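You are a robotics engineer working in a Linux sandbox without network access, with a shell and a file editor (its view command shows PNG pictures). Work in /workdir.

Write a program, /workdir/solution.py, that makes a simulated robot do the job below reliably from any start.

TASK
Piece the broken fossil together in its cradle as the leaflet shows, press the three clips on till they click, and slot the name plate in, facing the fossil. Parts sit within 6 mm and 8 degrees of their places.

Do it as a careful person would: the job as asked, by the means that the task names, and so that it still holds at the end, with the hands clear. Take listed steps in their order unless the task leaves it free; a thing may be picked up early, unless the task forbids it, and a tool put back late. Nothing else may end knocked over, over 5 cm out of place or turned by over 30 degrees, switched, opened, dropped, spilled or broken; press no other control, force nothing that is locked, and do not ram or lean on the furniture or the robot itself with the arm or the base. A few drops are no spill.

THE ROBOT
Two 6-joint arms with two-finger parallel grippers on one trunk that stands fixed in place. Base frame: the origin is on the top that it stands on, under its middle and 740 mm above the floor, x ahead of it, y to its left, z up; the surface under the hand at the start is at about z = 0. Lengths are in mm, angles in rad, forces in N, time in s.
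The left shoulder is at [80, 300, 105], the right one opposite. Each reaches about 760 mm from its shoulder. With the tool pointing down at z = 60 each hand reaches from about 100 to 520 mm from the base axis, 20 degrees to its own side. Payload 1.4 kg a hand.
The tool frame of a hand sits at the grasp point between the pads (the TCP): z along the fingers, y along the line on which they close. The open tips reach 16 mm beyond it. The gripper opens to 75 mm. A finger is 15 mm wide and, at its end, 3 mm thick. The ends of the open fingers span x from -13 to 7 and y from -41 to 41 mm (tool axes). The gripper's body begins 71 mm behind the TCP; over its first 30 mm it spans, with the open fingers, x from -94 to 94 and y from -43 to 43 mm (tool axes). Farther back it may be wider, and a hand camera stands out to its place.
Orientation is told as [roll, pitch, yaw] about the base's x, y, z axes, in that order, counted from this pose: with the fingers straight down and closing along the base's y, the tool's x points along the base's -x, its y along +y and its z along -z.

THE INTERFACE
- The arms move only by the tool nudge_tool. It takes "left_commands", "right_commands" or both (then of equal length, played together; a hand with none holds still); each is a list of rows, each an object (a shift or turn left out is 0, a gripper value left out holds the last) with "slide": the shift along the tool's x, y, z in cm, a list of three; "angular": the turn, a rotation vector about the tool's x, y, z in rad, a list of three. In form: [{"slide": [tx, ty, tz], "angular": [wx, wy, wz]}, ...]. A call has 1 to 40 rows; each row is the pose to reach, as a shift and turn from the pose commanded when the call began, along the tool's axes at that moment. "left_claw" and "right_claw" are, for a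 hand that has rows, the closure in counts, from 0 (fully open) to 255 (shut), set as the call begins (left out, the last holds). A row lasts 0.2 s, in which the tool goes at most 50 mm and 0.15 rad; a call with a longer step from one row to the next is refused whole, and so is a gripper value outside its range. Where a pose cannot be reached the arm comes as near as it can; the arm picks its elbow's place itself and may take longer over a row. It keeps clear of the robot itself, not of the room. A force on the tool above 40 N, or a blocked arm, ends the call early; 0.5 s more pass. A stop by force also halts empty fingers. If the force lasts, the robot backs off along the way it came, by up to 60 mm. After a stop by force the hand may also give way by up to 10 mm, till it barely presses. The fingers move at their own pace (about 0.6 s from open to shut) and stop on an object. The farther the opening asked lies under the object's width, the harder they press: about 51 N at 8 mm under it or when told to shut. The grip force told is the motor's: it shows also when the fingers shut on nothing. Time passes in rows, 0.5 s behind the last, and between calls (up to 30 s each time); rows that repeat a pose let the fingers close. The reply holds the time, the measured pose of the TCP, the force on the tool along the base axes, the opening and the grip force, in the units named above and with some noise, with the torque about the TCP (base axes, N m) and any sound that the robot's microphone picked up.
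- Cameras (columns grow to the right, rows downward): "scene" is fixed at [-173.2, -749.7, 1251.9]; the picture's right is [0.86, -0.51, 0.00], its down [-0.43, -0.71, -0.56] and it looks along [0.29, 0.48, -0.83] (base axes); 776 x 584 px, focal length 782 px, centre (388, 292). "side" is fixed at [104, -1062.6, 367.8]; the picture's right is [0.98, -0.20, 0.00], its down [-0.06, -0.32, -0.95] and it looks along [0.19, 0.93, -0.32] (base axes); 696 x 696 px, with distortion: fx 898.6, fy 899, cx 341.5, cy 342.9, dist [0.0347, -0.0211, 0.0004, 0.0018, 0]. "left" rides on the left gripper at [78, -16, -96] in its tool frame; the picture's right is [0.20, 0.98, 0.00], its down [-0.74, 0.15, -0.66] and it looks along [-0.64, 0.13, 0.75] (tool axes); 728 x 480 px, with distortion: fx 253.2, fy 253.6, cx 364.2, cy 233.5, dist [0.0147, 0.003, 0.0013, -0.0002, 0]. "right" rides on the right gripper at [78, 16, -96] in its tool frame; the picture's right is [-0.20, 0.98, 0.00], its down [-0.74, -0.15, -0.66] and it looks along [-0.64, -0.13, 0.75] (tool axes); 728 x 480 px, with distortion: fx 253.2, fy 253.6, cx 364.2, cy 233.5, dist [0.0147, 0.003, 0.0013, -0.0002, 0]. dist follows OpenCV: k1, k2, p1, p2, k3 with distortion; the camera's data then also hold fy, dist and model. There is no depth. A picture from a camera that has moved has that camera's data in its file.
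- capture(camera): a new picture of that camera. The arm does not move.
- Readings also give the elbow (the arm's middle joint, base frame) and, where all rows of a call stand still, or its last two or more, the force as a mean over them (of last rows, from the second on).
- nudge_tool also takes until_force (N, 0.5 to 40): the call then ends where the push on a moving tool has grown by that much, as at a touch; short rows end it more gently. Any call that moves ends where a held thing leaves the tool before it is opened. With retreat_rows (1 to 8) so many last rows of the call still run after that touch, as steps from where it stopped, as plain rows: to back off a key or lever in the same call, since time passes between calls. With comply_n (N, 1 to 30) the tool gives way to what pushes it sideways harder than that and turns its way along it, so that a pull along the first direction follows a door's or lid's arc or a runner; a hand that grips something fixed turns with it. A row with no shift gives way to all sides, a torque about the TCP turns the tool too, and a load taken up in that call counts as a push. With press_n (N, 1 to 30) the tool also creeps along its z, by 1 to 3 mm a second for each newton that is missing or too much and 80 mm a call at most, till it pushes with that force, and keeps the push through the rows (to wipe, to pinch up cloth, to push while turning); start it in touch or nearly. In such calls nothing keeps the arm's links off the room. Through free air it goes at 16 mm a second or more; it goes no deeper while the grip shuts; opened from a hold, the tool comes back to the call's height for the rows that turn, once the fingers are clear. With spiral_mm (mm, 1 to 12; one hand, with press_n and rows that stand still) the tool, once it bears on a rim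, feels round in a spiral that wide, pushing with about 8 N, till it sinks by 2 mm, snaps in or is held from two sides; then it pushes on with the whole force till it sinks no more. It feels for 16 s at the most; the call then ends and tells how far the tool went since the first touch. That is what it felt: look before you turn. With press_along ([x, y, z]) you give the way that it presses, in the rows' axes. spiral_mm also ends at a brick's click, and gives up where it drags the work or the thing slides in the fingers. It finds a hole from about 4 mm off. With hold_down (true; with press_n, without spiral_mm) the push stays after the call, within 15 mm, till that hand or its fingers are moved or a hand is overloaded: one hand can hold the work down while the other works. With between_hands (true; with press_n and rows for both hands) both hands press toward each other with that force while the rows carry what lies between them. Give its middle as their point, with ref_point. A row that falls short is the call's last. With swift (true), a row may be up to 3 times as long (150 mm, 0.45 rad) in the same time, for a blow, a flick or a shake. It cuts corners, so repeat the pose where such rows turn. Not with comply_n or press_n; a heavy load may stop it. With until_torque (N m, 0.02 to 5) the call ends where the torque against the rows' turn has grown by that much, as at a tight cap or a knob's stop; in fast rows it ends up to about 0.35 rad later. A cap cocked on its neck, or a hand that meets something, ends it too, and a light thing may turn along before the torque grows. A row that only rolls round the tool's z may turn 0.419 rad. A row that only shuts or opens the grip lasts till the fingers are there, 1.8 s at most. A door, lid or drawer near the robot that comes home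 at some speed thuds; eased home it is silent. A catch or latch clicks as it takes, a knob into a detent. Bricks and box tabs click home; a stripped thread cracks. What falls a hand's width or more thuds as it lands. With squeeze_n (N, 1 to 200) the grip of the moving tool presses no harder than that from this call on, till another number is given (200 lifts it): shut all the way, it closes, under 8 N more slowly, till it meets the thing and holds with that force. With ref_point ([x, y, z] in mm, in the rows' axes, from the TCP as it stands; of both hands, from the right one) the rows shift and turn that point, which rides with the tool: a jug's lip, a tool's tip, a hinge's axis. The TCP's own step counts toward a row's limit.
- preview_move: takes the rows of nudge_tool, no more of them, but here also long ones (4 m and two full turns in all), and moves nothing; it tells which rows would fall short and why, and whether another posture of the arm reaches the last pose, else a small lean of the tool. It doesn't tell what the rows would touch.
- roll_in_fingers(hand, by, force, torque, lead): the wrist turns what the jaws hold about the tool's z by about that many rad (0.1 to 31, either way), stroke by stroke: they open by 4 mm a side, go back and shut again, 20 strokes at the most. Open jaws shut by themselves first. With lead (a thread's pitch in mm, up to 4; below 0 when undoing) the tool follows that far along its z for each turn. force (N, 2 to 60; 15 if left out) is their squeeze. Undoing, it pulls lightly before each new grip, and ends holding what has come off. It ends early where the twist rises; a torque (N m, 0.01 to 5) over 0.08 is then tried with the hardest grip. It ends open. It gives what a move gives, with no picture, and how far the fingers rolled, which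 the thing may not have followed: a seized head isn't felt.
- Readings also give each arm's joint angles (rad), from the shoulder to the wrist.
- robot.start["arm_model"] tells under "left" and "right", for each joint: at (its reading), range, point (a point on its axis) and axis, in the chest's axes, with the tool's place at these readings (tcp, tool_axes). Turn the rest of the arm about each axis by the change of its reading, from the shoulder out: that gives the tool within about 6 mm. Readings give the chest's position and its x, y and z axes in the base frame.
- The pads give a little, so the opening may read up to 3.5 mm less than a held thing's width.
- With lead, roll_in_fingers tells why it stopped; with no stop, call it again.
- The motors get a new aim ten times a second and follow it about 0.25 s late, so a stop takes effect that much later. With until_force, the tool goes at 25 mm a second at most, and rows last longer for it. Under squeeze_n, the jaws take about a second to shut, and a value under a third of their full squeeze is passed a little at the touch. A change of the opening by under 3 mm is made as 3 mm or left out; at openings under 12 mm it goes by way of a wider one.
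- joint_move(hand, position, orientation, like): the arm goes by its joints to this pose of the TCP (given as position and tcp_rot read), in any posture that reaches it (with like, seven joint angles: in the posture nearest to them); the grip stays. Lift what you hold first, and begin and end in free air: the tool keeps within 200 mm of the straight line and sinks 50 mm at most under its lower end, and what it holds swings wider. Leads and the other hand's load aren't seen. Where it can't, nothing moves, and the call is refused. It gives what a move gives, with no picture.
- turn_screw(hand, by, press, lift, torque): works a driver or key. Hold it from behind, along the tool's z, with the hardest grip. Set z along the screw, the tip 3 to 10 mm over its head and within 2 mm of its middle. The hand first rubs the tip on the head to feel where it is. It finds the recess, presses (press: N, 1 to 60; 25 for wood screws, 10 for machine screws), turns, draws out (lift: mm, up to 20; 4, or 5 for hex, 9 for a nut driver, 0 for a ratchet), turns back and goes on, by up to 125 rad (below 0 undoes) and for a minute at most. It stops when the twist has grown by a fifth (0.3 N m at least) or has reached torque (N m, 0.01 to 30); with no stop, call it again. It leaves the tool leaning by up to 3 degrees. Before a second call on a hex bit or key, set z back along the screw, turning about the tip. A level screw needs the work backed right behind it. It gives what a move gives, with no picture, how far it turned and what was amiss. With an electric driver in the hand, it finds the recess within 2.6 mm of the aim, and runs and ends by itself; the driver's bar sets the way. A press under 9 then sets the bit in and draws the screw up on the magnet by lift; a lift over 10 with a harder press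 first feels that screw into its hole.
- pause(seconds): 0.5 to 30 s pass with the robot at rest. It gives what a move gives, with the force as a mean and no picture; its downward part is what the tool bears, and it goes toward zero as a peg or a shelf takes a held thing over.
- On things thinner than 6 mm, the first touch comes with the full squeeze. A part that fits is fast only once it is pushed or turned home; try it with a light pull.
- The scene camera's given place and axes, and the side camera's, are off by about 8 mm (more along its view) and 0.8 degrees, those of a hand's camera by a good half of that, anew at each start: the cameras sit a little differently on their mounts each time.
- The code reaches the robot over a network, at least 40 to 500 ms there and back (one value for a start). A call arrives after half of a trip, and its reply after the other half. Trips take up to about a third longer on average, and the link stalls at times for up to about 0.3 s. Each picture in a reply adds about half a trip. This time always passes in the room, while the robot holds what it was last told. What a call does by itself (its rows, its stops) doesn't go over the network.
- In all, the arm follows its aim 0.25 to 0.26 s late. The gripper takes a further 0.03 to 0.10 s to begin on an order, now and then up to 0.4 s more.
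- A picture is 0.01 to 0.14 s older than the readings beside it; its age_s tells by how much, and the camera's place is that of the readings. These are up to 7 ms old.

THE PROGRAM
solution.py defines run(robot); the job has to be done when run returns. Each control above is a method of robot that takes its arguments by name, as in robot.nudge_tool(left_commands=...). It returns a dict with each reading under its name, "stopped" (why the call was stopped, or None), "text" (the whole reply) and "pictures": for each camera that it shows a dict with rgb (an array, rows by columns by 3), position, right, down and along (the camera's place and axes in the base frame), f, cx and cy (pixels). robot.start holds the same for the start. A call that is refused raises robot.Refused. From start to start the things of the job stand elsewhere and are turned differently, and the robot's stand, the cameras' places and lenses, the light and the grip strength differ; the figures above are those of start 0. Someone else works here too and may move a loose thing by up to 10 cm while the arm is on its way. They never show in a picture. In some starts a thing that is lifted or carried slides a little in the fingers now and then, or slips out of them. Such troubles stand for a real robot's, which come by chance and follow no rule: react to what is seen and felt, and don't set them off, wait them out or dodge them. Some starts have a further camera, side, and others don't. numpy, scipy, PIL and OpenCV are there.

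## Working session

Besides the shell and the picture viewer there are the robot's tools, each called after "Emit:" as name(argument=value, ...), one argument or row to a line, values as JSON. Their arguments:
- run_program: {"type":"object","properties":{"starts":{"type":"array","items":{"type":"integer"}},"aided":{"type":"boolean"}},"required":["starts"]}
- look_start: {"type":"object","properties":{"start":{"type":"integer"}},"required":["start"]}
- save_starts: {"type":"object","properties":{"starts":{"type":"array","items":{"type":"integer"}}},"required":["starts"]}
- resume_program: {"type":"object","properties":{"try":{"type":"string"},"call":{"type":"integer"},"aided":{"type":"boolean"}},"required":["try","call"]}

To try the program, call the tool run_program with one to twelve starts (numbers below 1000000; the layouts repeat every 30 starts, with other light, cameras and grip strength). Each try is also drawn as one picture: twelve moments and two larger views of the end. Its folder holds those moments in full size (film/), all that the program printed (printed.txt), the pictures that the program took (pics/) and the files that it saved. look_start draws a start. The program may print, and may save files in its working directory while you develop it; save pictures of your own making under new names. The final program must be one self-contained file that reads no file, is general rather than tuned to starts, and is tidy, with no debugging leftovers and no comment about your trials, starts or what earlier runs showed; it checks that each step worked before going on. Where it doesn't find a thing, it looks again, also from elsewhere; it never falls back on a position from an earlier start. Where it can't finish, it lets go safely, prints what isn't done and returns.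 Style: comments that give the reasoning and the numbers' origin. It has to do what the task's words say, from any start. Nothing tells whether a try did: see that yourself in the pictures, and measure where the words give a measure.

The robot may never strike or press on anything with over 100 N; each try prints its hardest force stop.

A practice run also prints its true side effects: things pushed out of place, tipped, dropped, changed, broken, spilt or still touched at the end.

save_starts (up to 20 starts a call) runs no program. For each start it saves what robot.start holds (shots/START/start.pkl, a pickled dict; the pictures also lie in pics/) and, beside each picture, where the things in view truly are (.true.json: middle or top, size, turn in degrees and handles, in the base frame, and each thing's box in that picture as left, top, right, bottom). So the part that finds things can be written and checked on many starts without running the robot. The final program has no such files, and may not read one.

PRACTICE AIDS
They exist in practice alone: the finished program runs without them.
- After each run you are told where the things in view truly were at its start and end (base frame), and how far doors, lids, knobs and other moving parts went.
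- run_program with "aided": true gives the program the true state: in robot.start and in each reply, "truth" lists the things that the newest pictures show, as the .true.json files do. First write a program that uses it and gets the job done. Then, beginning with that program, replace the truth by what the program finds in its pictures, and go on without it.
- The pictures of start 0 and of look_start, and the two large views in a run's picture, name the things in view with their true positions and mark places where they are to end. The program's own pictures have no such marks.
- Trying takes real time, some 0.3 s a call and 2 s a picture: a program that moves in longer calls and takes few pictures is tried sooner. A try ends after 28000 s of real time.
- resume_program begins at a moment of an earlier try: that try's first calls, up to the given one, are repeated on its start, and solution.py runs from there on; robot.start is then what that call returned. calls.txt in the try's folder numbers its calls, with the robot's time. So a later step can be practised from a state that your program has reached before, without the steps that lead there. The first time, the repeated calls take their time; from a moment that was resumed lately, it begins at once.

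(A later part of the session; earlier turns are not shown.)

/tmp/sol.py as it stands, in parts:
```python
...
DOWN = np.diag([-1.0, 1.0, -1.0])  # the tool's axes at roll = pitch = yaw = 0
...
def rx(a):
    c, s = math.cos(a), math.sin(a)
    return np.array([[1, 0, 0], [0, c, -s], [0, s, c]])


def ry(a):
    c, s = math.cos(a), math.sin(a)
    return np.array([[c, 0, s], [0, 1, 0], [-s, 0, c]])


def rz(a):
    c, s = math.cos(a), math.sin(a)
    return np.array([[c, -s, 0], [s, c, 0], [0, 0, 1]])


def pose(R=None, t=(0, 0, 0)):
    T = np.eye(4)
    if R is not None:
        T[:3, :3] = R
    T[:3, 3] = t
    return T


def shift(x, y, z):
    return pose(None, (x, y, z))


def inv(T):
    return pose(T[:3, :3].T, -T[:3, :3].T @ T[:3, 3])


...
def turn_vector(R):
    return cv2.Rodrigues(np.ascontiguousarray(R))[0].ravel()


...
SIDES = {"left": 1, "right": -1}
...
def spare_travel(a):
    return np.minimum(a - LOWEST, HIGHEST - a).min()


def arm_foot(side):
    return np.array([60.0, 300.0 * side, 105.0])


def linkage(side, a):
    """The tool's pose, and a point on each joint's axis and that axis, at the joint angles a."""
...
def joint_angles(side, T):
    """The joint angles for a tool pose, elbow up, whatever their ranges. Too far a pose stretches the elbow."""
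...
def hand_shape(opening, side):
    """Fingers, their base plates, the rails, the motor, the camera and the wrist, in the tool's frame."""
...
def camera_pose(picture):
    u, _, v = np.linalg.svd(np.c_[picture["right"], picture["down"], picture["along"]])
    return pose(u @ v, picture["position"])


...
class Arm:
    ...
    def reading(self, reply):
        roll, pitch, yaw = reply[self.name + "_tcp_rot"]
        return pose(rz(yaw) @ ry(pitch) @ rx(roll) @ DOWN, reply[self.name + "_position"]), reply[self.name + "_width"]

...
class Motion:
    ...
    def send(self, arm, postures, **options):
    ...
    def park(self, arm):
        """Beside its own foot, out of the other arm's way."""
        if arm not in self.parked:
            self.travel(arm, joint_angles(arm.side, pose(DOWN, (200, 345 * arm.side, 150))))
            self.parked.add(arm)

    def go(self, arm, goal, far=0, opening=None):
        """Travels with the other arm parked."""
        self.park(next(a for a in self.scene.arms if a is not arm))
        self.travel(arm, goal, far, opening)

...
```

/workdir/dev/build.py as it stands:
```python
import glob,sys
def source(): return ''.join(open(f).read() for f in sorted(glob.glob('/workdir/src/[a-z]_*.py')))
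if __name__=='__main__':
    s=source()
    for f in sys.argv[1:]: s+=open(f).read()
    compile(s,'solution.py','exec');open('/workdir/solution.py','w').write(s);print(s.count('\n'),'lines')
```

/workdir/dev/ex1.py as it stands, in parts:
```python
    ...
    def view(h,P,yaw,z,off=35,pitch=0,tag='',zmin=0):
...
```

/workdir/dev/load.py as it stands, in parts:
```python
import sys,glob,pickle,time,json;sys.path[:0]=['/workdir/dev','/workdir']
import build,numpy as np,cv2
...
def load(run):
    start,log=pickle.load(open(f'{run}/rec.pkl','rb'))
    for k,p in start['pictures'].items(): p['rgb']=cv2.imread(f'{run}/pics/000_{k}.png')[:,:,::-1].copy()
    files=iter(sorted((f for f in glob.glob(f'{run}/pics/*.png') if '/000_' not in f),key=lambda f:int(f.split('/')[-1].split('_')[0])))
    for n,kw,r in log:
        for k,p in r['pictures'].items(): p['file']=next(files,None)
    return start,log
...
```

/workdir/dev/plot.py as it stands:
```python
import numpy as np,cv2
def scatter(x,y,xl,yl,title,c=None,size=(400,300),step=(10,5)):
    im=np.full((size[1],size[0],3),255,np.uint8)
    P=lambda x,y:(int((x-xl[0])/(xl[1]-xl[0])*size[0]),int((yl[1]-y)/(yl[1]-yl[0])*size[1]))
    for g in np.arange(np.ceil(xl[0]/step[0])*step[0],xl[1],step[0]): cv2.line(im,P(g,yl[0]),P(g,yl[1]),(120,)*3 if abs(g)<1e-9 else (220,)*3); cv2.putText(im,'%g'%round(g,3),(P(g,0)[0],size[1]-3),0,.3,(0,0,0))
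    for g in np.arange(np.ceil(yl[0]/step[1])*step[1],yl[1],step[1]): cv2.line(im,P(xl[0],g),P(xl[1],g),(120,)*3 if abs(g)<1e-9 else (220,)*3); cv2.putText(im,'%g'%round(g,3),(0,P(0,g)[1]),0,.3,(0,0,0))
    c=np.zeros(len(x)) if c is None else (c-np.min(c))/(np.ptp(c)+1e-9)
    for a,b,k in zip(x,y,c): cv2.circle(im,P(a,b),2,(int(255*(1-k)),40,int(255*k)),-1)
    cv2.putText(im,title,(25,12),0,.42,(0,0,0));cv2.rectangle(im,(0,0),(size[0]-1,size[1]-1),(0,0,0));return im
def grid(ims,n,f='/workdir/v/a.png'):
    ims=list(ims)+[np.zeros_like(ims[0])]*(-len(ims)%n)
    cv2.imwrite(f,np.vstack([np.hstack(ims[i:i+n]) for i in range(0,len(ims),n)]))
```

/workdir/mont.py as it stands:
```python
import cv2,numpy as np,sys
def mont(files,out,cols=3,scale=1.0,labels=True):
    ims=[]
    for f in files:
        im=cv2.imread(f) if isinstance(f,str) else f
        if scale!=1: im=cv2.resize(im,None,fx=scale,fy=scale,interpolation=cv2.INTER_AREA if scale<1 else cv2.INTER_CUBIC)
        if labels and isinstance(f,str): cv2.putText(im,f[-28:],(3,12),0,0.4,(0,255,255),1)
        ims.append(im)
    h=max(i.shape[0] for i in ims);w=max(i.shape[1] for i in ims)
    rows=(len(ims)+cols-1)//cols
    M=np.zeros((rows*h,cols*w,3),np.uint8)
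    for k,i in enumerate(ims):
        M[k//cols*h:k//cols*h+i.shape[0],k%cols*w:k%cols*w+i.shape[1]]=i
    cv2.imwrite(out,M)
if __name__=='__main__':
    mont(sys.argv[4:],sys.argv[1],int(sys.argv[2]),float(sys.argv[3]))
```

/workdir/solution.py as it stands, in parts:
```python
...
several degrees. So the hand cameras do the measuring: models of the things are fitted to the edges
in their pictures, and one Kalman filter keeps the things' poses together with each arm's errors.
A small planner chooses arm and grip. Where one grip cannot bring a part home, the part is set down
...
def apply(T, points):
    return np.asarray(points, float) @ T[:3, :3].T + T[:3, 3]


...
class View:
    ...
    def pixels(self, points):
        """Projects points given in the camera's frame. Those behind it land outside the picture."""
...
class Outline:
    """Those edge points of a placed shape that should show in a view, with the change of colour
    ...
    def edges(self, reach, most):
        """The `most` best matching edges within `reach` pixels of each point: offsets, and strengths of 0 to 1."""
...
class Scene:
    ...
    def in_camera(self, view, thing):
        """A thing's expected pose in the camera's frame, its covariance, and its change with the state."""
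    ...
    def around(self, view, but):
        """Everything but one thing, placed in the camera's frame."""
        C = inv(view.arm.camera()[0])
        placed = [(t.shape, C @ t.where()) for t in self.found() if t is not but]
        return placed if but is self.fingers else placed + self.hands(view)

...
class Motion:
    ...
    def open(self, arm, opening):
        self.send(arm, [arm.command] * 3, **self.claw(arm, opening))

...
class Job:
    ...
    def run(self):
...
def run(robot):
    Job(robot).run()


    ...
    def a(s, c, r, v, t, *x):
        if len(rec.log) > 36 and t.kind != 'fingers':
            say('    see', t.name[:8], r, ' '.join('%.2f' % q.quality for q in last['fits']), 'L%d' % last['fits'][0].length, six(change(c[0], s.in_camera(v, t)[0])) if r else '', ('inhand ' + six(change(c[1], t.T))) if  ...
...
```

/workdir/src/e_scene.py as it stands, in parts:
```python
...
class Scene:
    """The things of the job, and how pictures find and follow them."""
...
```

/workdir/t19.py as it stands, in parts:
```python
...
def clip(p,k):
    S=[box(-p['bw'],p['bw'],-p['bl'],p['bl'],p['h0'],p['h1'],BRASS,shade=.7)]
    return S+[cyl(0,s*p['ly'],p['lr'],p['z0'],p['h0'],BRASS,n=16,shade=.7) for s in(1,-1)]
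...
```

```bash
cd /workdir && for s in 3 7; do echo "--- $s"; sed -n '/==== INSTALL/,$p' runs/012_start$s/trace.txt | grep -v "see board.*True\|PRINT after\|PRINT lifted" | cut -c1-190 | head -$((s==3?34:60)); done
```

```text
--- 3
 34 ==== INSTALL piece 1 from the wide end t=48
 34 STEP ('home', 'right', np.float64(2.0), '[-0.43 0.00 -0.90]', '[8.1 0.0 24.6]', '[173 -219 26]')
 34 PICK piece 1 from the wide end
 38     see piece 1  True 0.73 0.73 L603 [-0.2 -0.3 -0.1][0.2 -0.1 0.3] 
 39     steer miss [0.4 -0.6 2.9] F [1.3 0.9 1.0]
 40     steer miss [0.6 -0.9 0.7] F [-1.7 -4.0 -0.7]
 43   grasp off [-0.0 0.0 -0.1][0.2 -0.9 -0.9] width 46.4 of 47.1
 45     see piece 1  True 0.64 0.64 L538 [-1.2 -0.8 -0.7][-0.1 0.2 -0.4] inhand [-1.2 -0.8 -0.7][-0.1 0.2 -0.3]
 45 STEP ('home', 'right', np.float64(0.4), '[-0.45 0.01 -0.90]', '[9.2 -0.6 24.5]', '[174 -219 26]')
 45 INSERT piece 1 from the wide end
 47     see piece 1  True 0.70 0.71 L553 [0.1 0.8 0.1][-0.4 0.0 0.1] inhand [0.1 0.8 0.1][-0.4 0.0 0.1]
 47     see cradle True 0.66 0.67 L1944 [0.3 -0.0 -0.3][0.5 1.6 -0.6] 
 47   OFFSET [-0.3 0.4 1.7][-5.1 -6.1 54.4]
 49     see piece 1  True 0.70 0.71 L556 [0.0 0.3 0.1][-0.1 0.0 -0.0] inhand [0.0 0.3 0.1][-0.1 0.0 -0.0]
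 49     see cradle True 0.67 0.67 L1919 [0.1 0.0 -0.1][-0.1 0.2 0.1] 
 49   OFFSET [-0.2 0.4 1.8][-4.1 -5.5 52.3]
 51     see piece 1  True 0.71 0.71 L557 [0.0 0.2 0.0][-0.1 0.0 0.0] inhand [0.0 0.2 0.0][-0.1 0.0 0.0]
 51     see cradle True 0.66 0.67 L1919 [0.0 0.0 -0.0][-0.1 0.1 0.0] 
 51   OFFSET [-0.2 0.5 1.8][-4.1 -5.5 52.3]
 52     steer miss [0.5 7.0 44.3] F [0.8 0.8 0.0]
 53     steer miss [0.5 7.0 48.8] F [0.5 0.7 -0.3]
 54     see piece 1  True 0.71 0.71 L557 [0.0 0.1 0.0][-0.0 0.0 -0.0] inhand [0.0 0.1 0.0][-0.0 0.0 -0.0]
 54     see cradle True 0.68 0.69 L1920 [0.0 -0.0 -0.0][-0.1 0.0 0.0] 
 54   OFFSET [-0.2 0.6 1.9][-4.1 -5.4 52.3]
 55 PRINT SPIRAL None ['time_s: 107.0'] [-0.7, 0.9, -1.3]
 56     see piece 1  True 0.70 0.70 L556 [-0.0 -0.0 0.0][-0.0 0.0 0.0] inhand [-0.0 -0.0 0.0][-0.0 -0.0 0.0]
 56     see cradle True 0.67 0.67 L1894 [0.0 -0.0 -0.0][0.0 -0.0 -0.1] 
 56   OFFSET [-0.2 0.5 1.8][-2.6 -4.9 50.0]
 60     see piece 1  True 0.70 0.70 L557 [-0.0 -0.0 0.0][0.0 0.0 -0.0] inhand [-0.0 -0.0 0.0][0.0 0.0 -0.0]
 60     see cradle True 0.67 0.67 L1883 [0.0 -0.0 -0.0][-0.0 -0.0 -0.0] 
 60   OFFSET [-0.2 0.4 1.8][-2.5 -4.8 49.9]
 61     steer miss [-0.4 5.9 41.8] F [0.5 0.3 -1.0]
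 62     steer miss [-0.4 5.9 46.3] F [-0.4 0.2 -0.5]
 63     see piece 1  True 0.71 0.71 L557 [0.0 -0.0 0.0][-0.0 0.0 -0.0] inhand [0.0 -0.0 0.0][-0.0 0.0 -0.0]
--- 7
 34 ==== INSTALL piece 1 from the wide end t=51
 34 STEP ('down', 'left', np.float64(4.0), '[0.00 0.00 -1.00]', '[1.1 0.0 23.5]', '[262 22 0]')
 34 PICK piece 1 from the wide end
 37     see piece 9  True 0.78 0.82 L857 [0.5 0.0 -0.1][-0.8 0.6 0.0] 
 37     see piece 7  True 0.84 0.87 L161 [0.2 0.4 0.6][-1.1 -1.0 0.6] 
 37     see piece 3  None 0.73 L57  
 37     see piece 1  True 0.87 L547 [0.1 -1.1 0.1][1.0 -0.8 0.1] 
 39     see piece 1  True 0.84 0.84 L622 [0.0 -0.2 -0.0][0.2 0.1 0.0] 
 40     steer miss [-0.8 -0.0 -0.4] F [-0.5 -0.4 0.6]
 41     steer miss [0.5 0.6 -0.1] F [-0.2 0.0 0.8]
 44   grasp off [0.1 -0.2 -0.2][-0.3 0.8 0.1] width 46.7 of 47.1
 46     see piece 1  True 0.77 0.78 L720 [0.1 1.1 -0.2][-0.8 0.2 -0.3] inhand [0.1 1.1 -0.2][-0.8 0.2 -0.2]
 46 STEP ('down', 'left', np.float64(3.6), '[0.02 -0.00 -1.00]', '[1.8 -0.1 22.2]', '[262 22 0]')
 46 SET_DOWN piece 1 from the wide end
 49     see piece 1  True 0.77 0.77 L729 [-0.0 -0.0 0.0][0.0 -0.0 -0.1] inhand [-0.0 -0.0 0.0][0.0 -0.0 -0.0]
 49     see cradle True 0.79 0.79 L2951 [-0.2 0.2 0.1][-0.7 -0.1 -1.2] 
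 49     see piece 6  True 0.85 0.86 L356 [0.4 -0.7 -0.1][0.3 0.4 1.1] 
 51     see piece 1  True 0.77 0.77 L726 [0.0 0.0 0.0][-0.0 0.0 -0.0] inhand [0.0 0.0 0.0][-0.0 0.0 -0.0]
 51     see cradle True 0.64 0.64 L1214 [0.0 -0.1 0.1][0.7 -0.1 0.1] 
 52     press 2.5 miss [-1.2 2.8 0.2] [-0.5 0.2 0.1] F [1.0 0.1 3.7]
 52 RELEASE piece 1 from the wide end
 55 STEP ('home', 'right', np.float64(0.8), '[0.00 0.00 -1.00]', '[1.1 0.0 23.5]', '[361 -253 26]')
 55 PICK piece 1 from the wide end
 59     see cradle False 0.09 0.10 L2093  
 59     see piece 6  True 0.80 0.80 L572 [0.4 -0.6 -0.1][-0.1 0.6 -0.4] 
 59     see piece 1  True 0.86 L625 [-0.0 -0.7 -0.1][-0.2 -1.3 -0.1] 
 61     see piece 1  True 0.84 0.84 L710 [0.1 0.2 0.0][0.2 0.1 0.2] 
 62     steer miss [0.7 0.3 1.0] F [-0.6 -1.4 0.9]
 63     steer miss [0.1 0.0 -0.9] F [-0.1 -0.3 -0.1]
 66   grasp off [0.2 -0.3 0.2][-0.1 0.0 0.9] width 47.1 of 47.1
 68     see piece 1  True 0.77 0.77 L755 [0.8 0.3 0.1][0.1 -0.2 0.9] inhand [0.8 0.3 0.1][0.1 -0.1 0.9]
 68 STEP ('home', 'right', np.float64(0.4), '[0.01 -0.01 -1.00]', '[0.9 0.4 19.6]', '[408 -261 26]')
 68 INSERT piece 1 from the wide end
 71     see piece 1  True 0.75 0.75 L753 [0.1 -0.0 0.0][-0.1 0.0 0.1] inhand [0.1 -0.0 0.0][-0.0 0.0 0.1]
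 71     see cradle True 0.81 0.81 L1314 [-0.1 -0.0 -0.5][-1.4 1.1 0.7] 
 71   OFFSET [-0.6 -0.5 0.9][2.1 1.8 42.5]
 73     see piece 1  True 0.78 0.78 L745 [-0.0 0.0 -0.0][-0.0 -0.0 0.0] inhand [-0.0 0.0 -0.0][-0.0 -0.0 0.0]
 73     see cradle True 0.79 0.79 L1315 [-0.1 0.0 0.1][-0.8 -0.6 0.2] 
 73   OFFSET [-0.2 -0.3 -0.2][1.1 2.3 25.6]
 75     see piece 1  True 0.71 0.71 L746 [0.0 0.2 0.0][-0.1 0.0 -0.0] inhand [0.0 0.2 0.0][-0.1 0.0 -0.0]
 75     see cradle True 0.79 0.79 L1271 [0.0 0.0 0.0][-0.1 -0.1 -0.0] 
 75   OFFSET [-0.0 -0.1 -0.2][-1.0 3.2 9.6]
 76     steer miss [-0.8 -1.3 -0.5] F [1.2 -0.7 1.0]
 77     steer miss [-0.7 -1.0 1.9] F [3.6 0.0 1.1]
 78     see piece 1  True 0.69 0.68 L747 [0.0 0.1 -0.0][-0.0 0.0 0.0] inhand [0.0 0.1 -0.0][-0.0 0.0 0.0]
 78     see cradle True 0.80 0.81 L1247 [0.0 0.0 0.0][-0.1 0.1 0.0] 
 78   OFFSET [-0.1 0.2 -0.1][-2.1 2.3 4.7]
 79 PRINT SPIRAL None ['time_s: 161.9', 'the right tool went since the first touch: [-0.4, -0.4, 1.3]'] [-3.0, -0.2, 8.7]
 80     see piece 1  True 0.69 0.69 L746 [0.0 0.0 -0.0][0.0 0.0 0.1] inhand [0.0 0.0 -0.0][0.0 0.0 0.1]
 80     see cradle True 0.73 0.80 L1221 [0.1 -0.1 -0.4][3.3 2.3 -0.9] 
 80   OFFSET [-2.1 3.8 1.5][-3.1 1.0 5.6]
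 84     see piece 1  True 0.72 0.72 L748 [0.0 0.1 0.0][-0.0 0.0 0.0] inhand [0.0 0.1 0.0][-0.0 0.0 0.0]
 84     see cradle True 0.70 0.86 L1402 [0.1 0.0 0.6][-3.5 -2.9 0.5] 
 84   OFFSET [1.7 -0.6 -0.9][3.3 13.2 10.2]
 85     steer miss [4.5 -0.1 1.9] F [0.7 -0.1 0.1]
 86     steer miss [3.4 -0.5 3.8] F [-1.0 0.3 -1.0]
 87     see piece 1  True 0.69 0.69 L745 [0.1 -0.1 0.0][0.0 0.0 -0.0] inhand [0.1 -0.1 0.0][0.0 0.0 -0.0]
 87     see cradle True 0.80 0.80 L1279 [-0.1 0.1 -0.1][0.4 0.4 0.2] 
 87   OFFSET [1.1 -0.4 0.4][-1.9 6.4 6.5]
 88 PRINT SPIRAL None ['time_s: 188.4', 'the right tool went since the first touch: [0.3, -0.2, -0.2]'] [0.1, 0.7, 7.9]
```

```bash
cd /workdir && cat > dev/replay.py <<'E'
"""Replays a run with its own solution.py, and keeps a record of every fit that follow/confirm made."""
import sys,glob,pickle,importlib.util,copy,os,numpy as np,cv2
sys.path[:0]=['/workdir/dev','/workdir']
from mont import mont
np.set_printoptions(precision=2,suppress=True,linewidth=170)
def module(path):
    sp=importlib.util.spec_from_file_location('runsol',path);m=importlib.util.module_from_spec(sp);sp.loader.exec_module(m);return m
class Done(BaseException): pass
class Fake:
    class Refused(Exception): pass
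    def __init__(s,run,upto=1e9):
        s.start,s.rec=pickle.load(open(f'{run}/rec.pkl','rb'));s.log=[];s.upto=upto
        for k,p in s.start['pictures'].items(): p['rgb']=cv2.imread(f'{run}/pics/000_{k}.png')[:,:,::-1].copy()
        files=iter(sorted((f for f in glob.glob(f'{run}/pics/*.png') if '/000_' not in f),key=lambda f:int(f.split('/')[-1].split('_')[0])))
        for n,kw,r in s.rec:
            for k,p in r['pictures'].items(): p['file']=next(files,None)
    def __getattr__(s,name):
        def call(**kw):
            if len(s.log)>=min(len(s.rec),s.upto): raise Done
            n,k,r=s.rec[len(s.log)];s.log.append((n,k,r))
            assert n==name,(len(s.log),n,name)
            for p in r['pictures'].values(): s.file=p['file']
            return {**r,'pictures':{c:{**p,'rgb':cv2.imread(p['file'])[:,:,::-1].copy()} for c,p in r['pictures'].items()}}
        return call
def replay(run,upto=1e9,hook=None,path=None):
    m=module(path or f'{run}/solution.py');robot=Fake(run,upto);job=m.Job(robot);m.print=lambda *a:None
    if hook: hook(m,job,robot)
    try: job.run()
    except Done: pass
    return m,job,robot
def overlay(m,view,shape,T,others,col=(0,255,0),z=3,pad=25,also=None):
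    im=cv2.resize(view.rgb[:,:,::-1],None,fx=z,fy=z,interpolation=cv2.INTER_CUBIC)
    o=m.Outline(view,shape,T,others)
    if len(o.uv):
        off,st=o.edges(2.5,1)
        for (u,v),d,s in zip(o.uv,off[:,0],st[:,0]): cv2.circle(im,(int((u+.5)*z),int((v+.5)*z)),1,col if s>.3 and abs(d)<1 else (0,0,255),-1)
    c=view.pixels(m.apply(T,shape.centre));
    return im,c*z
def crop(im,c,w,h):
    im=cv2.copyMakeBorder(im,h,h,w,w,0);x,y=int(c[0])+w,int(c[1])+h;return im[y-h//2:y+h//2,x-w//2:x+w//2].copy()
def label(im,t): cv2.putText(im,t,(4,14),0,.5,(255,255,255),3);cv2.putText(im,t,(4,14),0,.5,(0,0,0),1);return im
def grid(ims,n,f='/workdir/v/a.png'):
    ims=list(ims)+[np.zeros_like(ims[0])]*(-len(ims)%n)
    cv2.imwrite(f,np.vstack([np.hstack(ims[i:i+n]) for i in range(0,len(ims),n)]))
def show(run,calls,kinds=None,w=480,h=400,n=3,z=3,path=None):
    ims=[]
    def hook(m,job,robot):
        for name in ('follow','confirm'):
            def new(s,view,thing,*a,old=getattr(m.Scene,name)):
                r=old(s,view,thing,*a)
                if len(robot.log) in calls and (thing.kind in kinds if kinds else thing in s.parts) and thing.T is not None:
                    im,c=overlay(m,view,thing.shape,s.in_camera(view,thing)[0],s.around(view,thing),z=z)
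                    if 0<c[0]<728*z and 0<c[1]<480*z: ims.append(label(crop(im,c,w,h),'%d %s %s'%(len(robot.log),thing.name[:8],r)))
                return r
            setattr(m.Scene,name,new)
    replay(run,max(calls),hook,path);grid(ims,n)
E
cat > t45.py <<'E'
from dev.replay import *
show('runs/012_start4',[128,135,163,243,255,272],('clip','plate'))
r=Fake('runs/012_start3').rec
for i in (45,47): print(r[i][2]['text'])
E
OMP_NUM_THREADS=1 python t45.py
```

```text
time_s: 87.9
left_position: [201.9, 345.4, 148.8]
left_tcp_rot: [-0.005, -0.002, 0.006]
left_contact_force: [0.8, -0.8, -0.4]
left_moment: [-0.04, 0.03, 0.02]
left_width: 0.0
left_finger_force: 39.7
left_joint angles: [-0.248, -0.304, 0.0, 1.986, 1.459, 1.564, -0.241]
left_elbow: [3.0, 285.9, 357.1]
right_position: [179.8, -214.5, 105.7]
right_tcp_rot: [-0.049, -0.461, 0.506]
right_contact_force: [0.3, 1.4, -0.1]
right_moment: [-0.03, -0.01, 0.02]
right_width: 46.4
right_finger_force: 27.4
right_joint angles: [0.724, -0.775, 0.0, 2.396, 1.079, 1.716, 0.197]
right_elbow: [-63.2, -409.1, 293.9]
right hand out of reach, approached as far as the arm can: row 12 (row 12: the arm would meet the robot's body; short by 11.0 mm and 0.017 rad)
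right joints allow a turn about the tool's z of: [1.92, 0.0]
chest position: [-0.1, -0.1, 104.8]
chest axes: [[1.0, 0.0, 0.0], [0.0, 1.0, 0.0], [0.0, 0.0, 1.0]]
time_s: 89.4
left_position: [201.9, 345.5, 148.8]
left_tcp_rot: [-0.005, -0.002, 0.006]
left_contact_force: [-0.2, -0.4, -0.3]
left_moment: [-0.04, -0.04, 0.0]
left_width: 0.0
left_finger_force: 39.4
left_joint angles: [-0.248, -0.304, 0.0, 1.986, 1.459, 1.564, -0.241]
left_elbow: [3.0, 285.9, 357.1]
right_position: [179.2, -215.0, 104.0]
right_tcp_rot: [-0.051, -0.455, 0.506]
right_contact_force: [0.6, 0.5, 0.1]
right_moment: [0.02, 0.01, 0.06]
right_width: 46.4
right_finger_force: 27.8
right_joint angles: [0.724, -0.775, 0.0, 2.403, 1.079, 1.716, 0.197]
right_elbow: [-63.2, -409.1, 293.9]
right hand out of reach, approached as far as the arm can: row 1 (row 1: the arm would meet the robot's body; short by 8.0 mm and 0.017 rad)
right joints allow a turn about the tool's z of: [1.92, 0.0]
chest position: [-0.1, -0.1, 104.8]
chest axes: [[1.0, 0.0, 0.0], [0.0, 1.0, 0.0], [0.0, 0.0, 1.0]]
```

View /workdir/v/a.png

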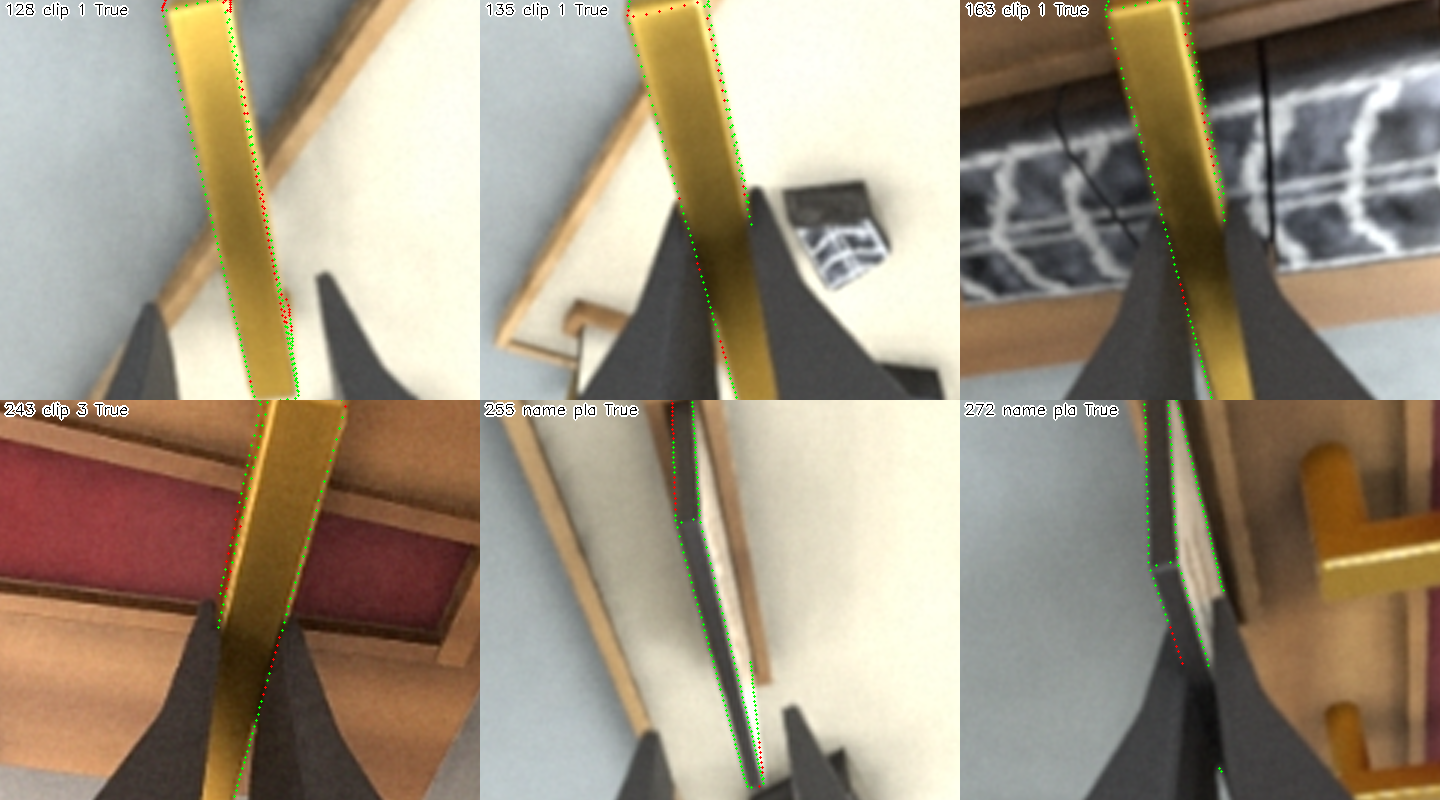

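```bash
cd /workdir && cat > dev/x2.py <<'E'


def _jobrun(self):
    import pickle
    rng = np.random.default_rng(1)
    m, out = self.motion, []
    for arm, (x, y, yaw, pitch) in zip(self.scene.arms * 2, [(330, 120, -0.5, 0), (300, -120, 1.2, 0.2), (400, 300, 0.3, -0.3), (240, -300, -0.6, 0)]):
        T0 = pose(rz(yaw) @ ry(pitch) @ DOWN, (x, y, 105))
        P = lambda d, h: joint_angles(arm.side, shift(d[0], d[1], h) @ T0)
        m.go(arm, P((0, 0), 0))
        for mode in range(5):
            for k in range(8):
                d = rng.uniform(-1.5, 1.5, 2)
                up, dn = P(d, 6), P(d, 0)
                s = np.array([1, 0, 0, 0, 1, 1.0])
                if mode == 0: rows = [up, up, (up + dn) / 2, dn, dn]
                if mode == 1: rows = [up + 0.014 * s, up + 0.014 * s, up, (up + dn) / 2, dn, dn]
                if mode == 2: rows = [up] * 2 + [(up + dn) / 2] + [dn] * 10
                if mode == 3: rows = [up] + [dn + a * (-1) ** i for i, a in enumerate((0.014, 0.012, 0.01, 0.008, 0.006, 0.004, 0.002))] + [dn]
                if mode == 4: rows = [up] + [dn + a * (-1) ** i for i, a in enumerate((0.009, 0.007, 0.005, 0.003)) for _ in (0, 1)] + [dn]
                m.send(arm, rows)
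                out.append((arm.name, x, mode, dn, arm.joints.copy()))
        m.send(arm, [P((0, 0), 30)] * 2); m.send(arm, [P((0, 0), 15), P((0, 0), 0)])
        for k in range(10):
            out.append((arm.name, x, 9, arm.command, arm.joints.copy()))
            m.send(arm, [arm.command])
    probes = []
    for arm in self.scene.arms:
        m.park(arm)
    for arm in self.scene.arms:
        base = inv(linkage(arm.side, arm.command)[0])
        n = 0
        while n < 260:
            r, b = rng.uniform(70, 290), rng.uniform(-1.75, 0.7) * arm.side
            T = pose(rz(b) @ ry(rng.uniform(-0.65, 0.5)) @ rx(rng.uniform(-0.4, 0.4)) @ rz(rng.uniform(-2, 2)) @ DOWN, arm_foot(arm.side) * [1, 1, 0] + (r * math.cos(b), r * math.sin(b), rng.uniform(20, 150)))
            a = joint_angles(arm.side, T)
            if spare_travel(a) < 0.03: continue
            n += 1
            D = base @ T
            try:
                text = self.robot.preview_move(**{arm.name + "_commands": [{"slide": (D[:3, 3] / 10).tolist(), "angular": turn_vector(D[:3, :3]).tolist()}]})["text"]
            except self.robot.Refused as e:
                text = "REFUSED " + str(e)
            probes.append((arm.side, a, text))
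    pickle.dump((out, probes), open("x2.pkl", "wb"))


Job.run = _jobrun
E
python dev/build.py dev/x2.py
```

```text
1832 lines
```

Emit:
run_program(
  starts=[3,16],
  aided=true,
)

```text
start 3: the program ran to its end; ended at 574 s after 737 calls; force stops 0; side effects: none; picture: runs/013_start3/film.png
truly, at the start (base frame, mm): fossil cradle middle [296.0, -171.0, 18.0], turned -155.0 degrees; fossil piece middle [305.0, 93.0, 20.0], turned 175.0 degrees; fossil piece middle [242.0, -414.0, 20.0], turned -111.0 degrees; fossil piece middle [412.0, 165.0, 20.0], turned -151.0 degrees; fossil piece middle [237.0, 206.0, 20.0], turned 122.0 degrees; fossil piece middle [388.0, -389.0, 20.0], turned 177.0 degrees; fossil piece middle [229.0, 137.0, 20.0], turned 176.0 degrees; fossil piece middle [385.0, 54.0, 20.0], turned -91.0 degrees; fossil piece middle [305.0, -411.0, 20.0], turned -157.0 degrees; fossil piece middle [317.0, 165.0, 20.0], turned -111.0 degrees; name plate middle [417.0, -524.0, 32.0], turned -91.0 degrees; bridge clip middle [217.0, -526.0, 15.0], turned 8.0 degrees; bridge clip middle [227.0, -608.0, 6.0], turned -97.0 degrees; bridge clip middle [356.0, -549.0, 15.0], turned -99.0 degrees; clip board middle [323.0, -471.0, 9.0], turned -91.0 degrees; shard board middle [310.0, 115.0, 6.0], turned -97.0 degrees
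truly, at the end (base frame, mm): fossil cradle middle [296.0, -171.0, 18.0], turned -155.0 degrees; fossil piece middle [305.0, 93.0, 20.0], turned 175.0 degrees; fossil piece middle [242.0, -414.0, 20.0], turned -111.0 degrees; fossil piece middle [412.0, 165.0, 20.0], turned -151.0 degrees; fossil piece middle [237.0, 206.0, 20.0], turned 122.0 degrees; fossil piece middle [388.0, -389.0, 20.0], turned 177.0 degrees; fossil piece middle [229.0, 137.0, 20.0], turned 176.0 degrees; fossil piece middle [385.0, 54.0, 20.0], turned -91.0 degrees; fossil piece middle [305.0, -411.0, 20.0], turned -157.0 degrees; fossil piece middle [317.0, 165.0, 20.0], turned -111.0 degrees; name plate middle [417.0, -524.0, 32.0], turned -91.0 degrees; bridge clip middle [217.0, -526.0, 15.0], turned 8.0 degrees; bridge clip middle [227.0, -608.0, 6.0], turned -97.0 degrees; bridge clip middle [356.0, -549.0, 15.0], turned -99.0 degrees; clip board middle [323.0, -471.0, 9.0], turned -91.0 degrees; shard board middle [310.0, 115.0, 6.0], turned -97.0 degrees

start 16: the program ran to its end; ended at 474 s after 737 calls; force stops 0; side effects: none; picture: runs/013_start16/film.png
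truly, at the start (base frame, mm): fossil cradle middle [301.0, 19.0, 18.0], turned 13.0 degrees; fossil piece middle [328.0, 207.0, 20.0], turned -79.0 degrees; fossil piece middle [263.0, -264.0, 20.0], turned 125.0 degrees; fossil piece middle [281.0, 269.0, 20.0], turned 114.0 degrees; fossil piece middle [263.0, 196.0, 20.0], turned 172.0 degrees; fossil piece middle [410.0, -301.0, 20.0], turned -77.0 degrees; fossil piece middle [234.0, 336.0, 20.0], turned -98.0 degrees; fossil piece middle [415.0, 180.0, 20.0], turned 87.0 degrees; fossil piece middle [326.0, -312.0, 20.0], turned -54.0 degrees; fossil piece middle [343.0, 280.0, 20.0], turned 41.0 degrees; name plate middle [415.0, -408.0, 32.0], turned -95.0 degrees; bridge clip middle [192.0, -400.0, 21.0], turned -158.0 degrees; bridge clip middle [284.0, -393.0, 25.0], turned 175.0 degrees; bridge clip middle [365.0, -400.0, 15.0], turned 20.0 degrees; shard board middle [328.0, 260.0, 6.0], turned -91.0 degrees; clip board middle [325.0, -350.0, 9.0], turned -95.0 degrees
truly, at the end (base frame, mm): fossil cradle middle [301.0, 19.0, 18.0], turned 13.0 degrees; fossil piece middle [328.0, 207.0, 20.0], turned -79.0 degrees; fossil piece middle [263.0, -264.0, 20.0], turned 125.0 degrees; fossil piece middle [281.0, 269.0, 20.0], turned 114.0 degrees; fossil piece middle [263.0, 196.0, 20.0], turned 172.0 degrees; fossil piece middle [410.0, -301.0, 20.0], turned -77.0 degrees; fossil piece middle [234.0, 336.0, 20.0], turned -98.0 degrees; fossil piece middle [415.0, 180.0, 20.0], turned 87.0 degrees; fossil piece middle [326.0, -312.0, 20.0], turned -54.0 degrees; fossil piece middle [343.0, 280.0, 20.0], turned 41.0 degrees; name plate middle [415.0, -408.0, 32.0], turned -95.0 degrees; bridge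 clip middle [192.0, -400.0, 21.0], turned -158.0 degrees; bridge clip middle [284.0, -393.0, 25.0], turned 175.0 degrees; bridge clip middle [365.0, -400.0, 15.0], turned 20.0 degrees; clip board middle [325.0, -350.0, 9.0], turned -95.0 degrees; shard board middle [328.0, 260.0, 6.0], turned -91.0 degrees
```

```bash
cd /workdir && cat > t46.py <<'E'
from dev.load import *
import collections,re
for s in (3,16):
    out,probes=pickle.load(open(f'runs/013_start{s}/x2.pkl','rb'))
    G=collections.defaultdict(list)
    for name,x,mode,c,q in out:
        side=SIDES[name];G[mode,name,x].append(linkage(side,q)[0][:3,3]-linkage(side,c)[0][:3,3])
    for k in sorted(G):
        v=np.array(G[k])
        print(s,k,'mean',v.mean(0),'sd',v.std(0), ('z:',v[:,2]) if k[0]==9 else '')
print(collections.Counter(re.sub(r'[-\d.]+','#',t)[:200] for _,_,t in probes).most_common(12))
E
OMP_NUM_THREADS=1 python t46.py
```

```text
3 (0, 'left', 330) mean [-0.55 -0.39  0.3 ] sd [0.66 0.55 1.42] 
3 (0, 'left', 400) mean [-0.49 -0.37  2.5 ] sd [0.52 0.54 0.81] 
3 (0, 'right', 240) mean [-2.35  0.22  0.14] sd [0.24 0.45 0.54] 
3 (0, 'right', 300) mean [-0.33 -0.24  1.09] sd [0.55 0.5  1.01] 
3 (1, 'left', 330) mean [0.38 1.18 1.08] sd [0.37 0.53 0.85] 
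3 (1, 'left', 400) mean [-0.62  1.54  0.74] sd [0.39 0.34 1.04] 
3 (1, 'right', 240) mean [-2.36  1.48  0.34] sd [0.44 0.41 0.56] 
3 (1, 'right', 300) mean [-1.46  0.46  0.91] sd [0.31 0.32 0.98] 
3 (2, 'left', 330) mean [-0.57  0.73  1.34] sd [0.56 0.54 1.02] 
3 (2, 'left', 400) mean [-0.71  0.9   0.69] sd [0.36 0.35 1.03] 
3 (2, 'right', 240) mean [-2.12  1.22  0.65] sd [0.34 0.34 0.36] 
3 (2, 'right', 300) mean [-0.43 -0.3   1.31] sd [0.32 0.39 1.  ] 
3 (3, 'left', 330) mean [-0.1   0.53 -0.13] sd [0.34 0.46 0.46] 
3 (3, 'left', 400) mean [-0.73  0.02 -0.7 ] sd [0.62 0.64 0.57] 
3 (3, 'right', 240) mean [-1.94  0.84 -0.7 ] sd [0.43 0.38 0.36] 
3 (3, 'right', 300) mean [ 0.06 -0.34 -0.09] sd [0.68 0.55 0.67] 
3 (4, 'left', 330) mean [-0.13  0.64 -0.41] sd [0.52 0.97 0.65] 
3 (4, 'left', 400) mean [-0.48  0.07 -0.37] sd [0.51 0.56 0.68] 
3 (4, 'right', 240) mean [-2.26  0.91 -0.56] sd [0.47 0.46 0.42] 
3 (4, 'right', 300) mean [-0.25 -0.46 -0.04] sd [0.59 0.48 0.72] 
3 (9, 'left', 330) mean [-0.62  0.23  2.07] sd [0.09 0.29 0.08] ('z:', array([2.2, 2.2, 2.1, 2.1, 2.1, 2. , 2. , 2. , 2. , 2. ]))
3 (9, 'left', 400) mean [-0.35  0.52 -0.2 ] sd [0.07 0.06 0.04] ('z:', array([-0.3, -0.1, -0.2, -0.2, -0.2, -0.2, -0.2, -0.2, -0.2, -0.2]))
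3 (9, 'right', 240) mean [-2.82  0.72  1.43] sd [0.09 0.04 0.06] ('z:', array([1.5, 1.5, 1.5, 1.5, 1.4, 1.4, 1.4, 1.4, 1.4, 1.3]))
3 (9, 'right', 300) mean [-0.86 -0.04 -8.66] sd [0.16 0.07 0.05] ('z:', array([-8.6, -8.6, -8.6, -8.6, -8.7, -8.7, -8.7, -8.7, -8.7, -8.7]))
16 (0, 'left', 330) mean [-0.36 -0.08  0.58] sd [0.25 0.61 1.17] 
16 (0, 'left', 400) mean [-0.46  0.53  1.86] sd [0.46 0.54 0.87] 
16 (0, 'right', 240) mean [-3.2   0.82  1.7 ] sd [0.41 0.35 0.5 ] 
16 (0, 'right', 300) mean [-0.67 -0.13  1.29] sd [0.7  0.46 0.88] 
16 (1, 'left', 330) mean [0.13 1.09 1.05] sd [0.44 0.65 0.71] 
16 (1, 'left', 400) mean [-0.26  1.58  1.55] sd [0.43 0.42 1.04] 
16 (1, 'right', 240) mean [-2.63  1.52  1.95] sd [0.57 0.38 0.56] 
16 (1, 'right', 300) mean [-0.91  0.76  1.  ] sd [0.34 0.39 0.76] 
16 (2, 'left', 330) mean [-0.25  0.66  0.94] sd [0.31 0.45 0.75] 
16 (2, 'left', 400) mean [-0.58  1.54  0.53] sd [0.24 0.32 1.05] 
16 (2, 'right', 240) mean [-2.66  1.18  1.82] sd [0.27 0.24 0.59] 
16 (2, 'right', 300) mean [-0.74  0.52  1.14] sd [0.33 0.33 0.9 ] 
16 (3, 'left', 330) mean [-0.74  0.33 -0.14] sd [0.35 0.43 0.47] 
16 (3, 'left', 400) mean [ 0.06  0.52 -0.57] sd [0.88 0.4  0.58] 
16 (3, 'right', 240) mean [-2.44  0.96  0.6 ] sd [0.36 0.42 0.43] 
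16 (3, 'right', 300) mean [-0.03 -0.34 -0.6 ] sd [0.38 0.71 0.37] 
16 (4, 'left', 330) mean [-0.72  0.47 -0.74] sd [0.54 0.8  0.5 ] 
16 (4, 'left', 400) mean [-0.05  0.38 -0.22] sd [0.48 0.42 0.55] 
16 (4, 'right', 240) mean [-3.24  0.98  0.61] sd [0.47 0.35 0.61] 
16 (4, 'right', 300) mean [ 0.19 -0.13 -0.73] sd [0.24 0.49 0.31] 
16 (9, 'left', 330) mean [0.07 1.17 1.34] sd [0.06 0.06 0.05] ('z:', array([1.3, 1.4, 1.4, 1.4, 1.4, 1.3, 1.3, 1.3, 1.3, 1.3]))
16 (9, 'left', 400) mean [-0.14 -0.17  1.15] sd [0.07 0.05 0.05] ('z:', array([1.1, 1.2, 1.2, 1.2, 1.2, 1.2, 1.1, 1.1, 1.1, 1.1]))
16 (9, 'right', 240) mean [-2.44  1.39  2.84] sd [0.09 0.03 0.05] ('z:', array([2.9, 2.9, 2.9, 2.9, 2.8, 2.8, 2.8, 2.8, 2.8, 2.8]))
16 (9, 'right', 300) mean [-0.28 -0.25 -9.67] sd [0.1  0.07 0.06] ('z:', array([-9.8, -9.6, -9.6, -9.6, -9.6, -9.7, -9.7, -9.7, -9.7, -9.7]))
[('every row is in reach', 335), ("left hand would fall short: row # (row #: the arm would meet the robot's body; short by # mm and # rad; no clear posture reaches the last pose from here; it does with the tool turned by [#, #, #] rad ", 48), ("right hand would fall short: row # (row #: the arm would meet the robot's body; short by # mm and # rad; no clear posture reaches the last pose from here; it does with the tool turned by [#, #, #] rad", 39), ("right hand would fall short: row # (row #: the arm would meet the robot's body; short by # mm and # rad; no clear posture reaches the last pose from here)", 34), ("left hand would fall short: row # (row #: the arm would meet the robot's body; short by # mm and # rad; no clear posture reaches the last pose from here)", 23), ("left hand would fall short: row # (row #: the arm would meet the robot's body; short by # mm and # rad; another posture of the arm reaches the last pose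)", 14), ("right hand would fall short: row # (row #: the arm would meet the robot's body; short by # mm and # rad; another posture of the arm reaches the last pose)", 13), ('right hand would fall short: row # (row #: joint # at its end (# is at the shoulder); short by # mm and # rad; another posture of the arm reaches the last pose)', 6), ('right hand would fall short: row # (row #: joint # at its end (# is at the shoulder); short by # mm and # rad; no clear posture reaches the last pose from here)', 2), ('right hand would fall short: row # (row #: joint # at its end (# is at the shoulder); short by # mm and # rad; no clear posture reaches the last pose from here; it does with the tool turned by [#, #, ', 2), ('left hand would fall short: row # (row #: joint # at its end (# is at the shoulder); short by # mm and # rad; no clear posture reaches the last pose from here)', 1), ('left hand would fall short: row # (row #: joint #, # at its end (# is at the shoulder); short by # mm and # rad; another posture of the arm reaches the last pose)', 1)]
```

```bash
cd /workdir && cat > t47.py <<'E'
from dev.load import *
for run in ('runs/012_start7','runs/012_start4','runs/012_start16'):
    start,log=load(run);sc=Scene(start);k=0
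    for i,(n,kw,r) in enumerate(log):
        if 'squeeze_n' in kw and k<4:
            k+=1
            a=[a for a in sc.arms if a.name+'_commands' in kw][0]
            P=lambda r:(a.reading(r)[0] if 'time_s' in r else camera_pose(r['pictures'][a.name])@inv(a.mount))[:3,3]
            z=P(log[i-2][2])
            print(run[-2:],i+1,[ (log[j][0][:3],(P(log[j][2])-z).round(1).tolist()) for j in range(i-3,i+2)],r[a.name+'_contact_force'])
start,log=load('runs/012_start4')
print(log[163][2]['time_s']-log[161][2]['time_s'],log[193][2]['time_s']-log[191][2]['time_s']);print(log[163][2]['text'][-600:])
E
OMP_NUM_THREADS=1 python t47.py
cat > t48.py <<'E'
from dev.load import *
from plot import *
P=sum((pickle.load(open(f'runs/013_start{s}/x2.pkl','rb'))[1] for s in (3,)),[])
Q=pickle.load(open(f'runs/013_start16/x2.pkl','rb'))[1]
print(sum(a[2][:30]!=b[2][:30] for a,b in zip(P,Q)))
F=[];Y=[]
for side,a,t in P:
    if 'joint' in t: continue
    T,pts,ax=linkage(side,a);H=hand_shape(0,side);h=apply(T,H.skin)
    foot=arm_foot(side)
    d=np.hypot(*(h-foot)[:,:2].T)
    def seg(p,A,B):
        s=np.clip((p-A)@(B-A)/((B-A)@(B-A)),0,1);return np.linalg.norm(p-A-s[:,None]*(B-A),axis=1).min()
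    F.append([seg(h,foot*[1,1,0],foot),seg(h,pts[1],pts[2]),seg(h,pts[2],pts[3]),np.hypot(h[:,0],h[:,1]).min(),*a]);Y.append('body' in t)
F=np.array(F);Y=np.array(Y)
pickle.dump((F,Y),open('/tmp/self.pkl','wb'))
grid([scatter(F[:,0],F[:,1],(0,250),(0,250),'foot vs upper arm',Y*1.,step=(25,25),size=(500,420)),scatter(F[:,0],F[:,3],(0,250),(0,450),'foot vs trunk axis',Y*1.,step=(25,50),size=(500,420)),scatter(F[:,0],F[:,2],(0,250),(0,150),'foot vs forearm',Y*1.,step=(25,25),size=(500,420))],3)
E
OMP_NUM_THREADS=1 python t48.py
```

```text
t7 43 [('nud', [-1.4, -0.6, 3.8]), ('nud', [0.0, 0.0, 0.0]), ('cap', [0.3, -0.2, -0.0]), ('nud', [0.0, -0.4, -1.4]), ('cap', [0.2, -0.5, -1.2])] [-1.4, -0.7, 1.2]
t7 65 [('nud', [0.7, 0.3, 5.9]), ('nud', [0.0, 0.0, 0.0]), ('cap', [-0.0, -0.1, -0.9]), ('nud', [-0.1, 0.4, -2.1]), ('cap', [-0.0, 0.1, -2.4])] [1.5, 1.0, 1.8]
t4 45 [('nud', [-0.2, -0.1, 3.6]), ('nud', [0.0, 0.0, 0.0]), ('cap', [0.2, 0.1, -0.1]), ('nud', [0.2, -0.1, -1.5]), ('cap', [0.5, 0.0, -1.7])] [-1.1, 0.3, 0.0]
t4 74 [('nud', [0.1, -0.4, 5.4]), ('nud', [0.0, 0.0, 0.0]), ('cap', [1.2, 1.2, 0.1]), ('nud', [0.0, 0.2, -1.6]), ('cap', [1.3, 1.5, -1.4])] [-0.7, 0.1, 0.3]
t4 103 [('nud', [0.1, 0.0, 6.0]), ('nud', [0.0, 0.0, 0.0]), ('cap', [-0.5, 1.7, 0.0]), ('nud', [0.2, 0.9, -1.2]), ('cap', [0.2, 0.8, -1.2])] [0.3, 0.9, 0.2]
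t4 132 [('nud', [0.7, -0.8, 5.7]), ('nud', [0.0, 0.0, 0.0]), ('cap', [0.9, -0.1, -0.1]), ('nud', [0.0, 0.5, 0.0]), ('cap', [1.0, 0.6, -0.6])] [1.2, 0.9, 0.4]
16 43 [('nud', [-1.2, 0.0, 5.4]), ('nud', [0.0, 0.0, 0.0]), ('cap', [0.5, -0.1, -0.2]), ('nud', [0.0, 0.7, -1.9]), ('cap', [0.2, 0.4, -2.2])] [-0.1, -0.7, -0.7]
16 72 [('nud', [1.3, -0.2, 3.6]), ('nud', [0.0, 0.0, 0.0]), ('cap', [0.4, 0.7, -0.1]), ('nud', [-0.1, -0.2, 0.0]), ('cap', [0.0, 0.4, -0.2])] [0.6, 0.8, 1.5]
16 101 [('nud', [-0.1, 0.8, 4.9]), ('nud', [0.0, 0.0, 0.0]), ('cap', [0.2, -0.5, -0.2]), ('nud', [0.3, -0.1, -1.8]), ('cap', [0.6, -0.4, -1.5])] [-0.3, 0.2, 1.4]
16 129 [('nud', [-0.5, 0.6, 0.2]), ('nud', [0.0, 0.0, 0.0]), ('cap', [0.1, -0.2, -0.4]), ('nud', [-0.3, -1.7, -1.8]), ('cap', [0.0, -1.7, -1.9])] [0.6, -1.4, 0.5]
9.599999999999966 6.099999999999966
 [-1.2, 0.4, 0.1]
right_mean force: [-0.89, -0.51, 8.29]
right_moment: [-0.02, 0.01, 0.01]
right_width: 9.9
right_finger_force: 59.0
right_joint angles: [1.323, 0.59, 0.0, 1.274, 1.239, 1.599, -0.625]
right_elbow: [100.9, -137.9, 324.0]
right joints allow a turn about the tool's z of: [2.793, -1.396]
the right tool went since the first touch: [-0.5, -0.4, -1.0]
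chest position: [-0.2, 0.0, 104.9]
chest axes: [[1.0, 0.0, 0.0], [0.0, 1.0, 0.0], [0.0, 0.0, 1.0]]
heard: snap
stopped in row 2 (right hand): it sank and bears again, or is held from two sides; the commanded pose is now the measured one
3
```

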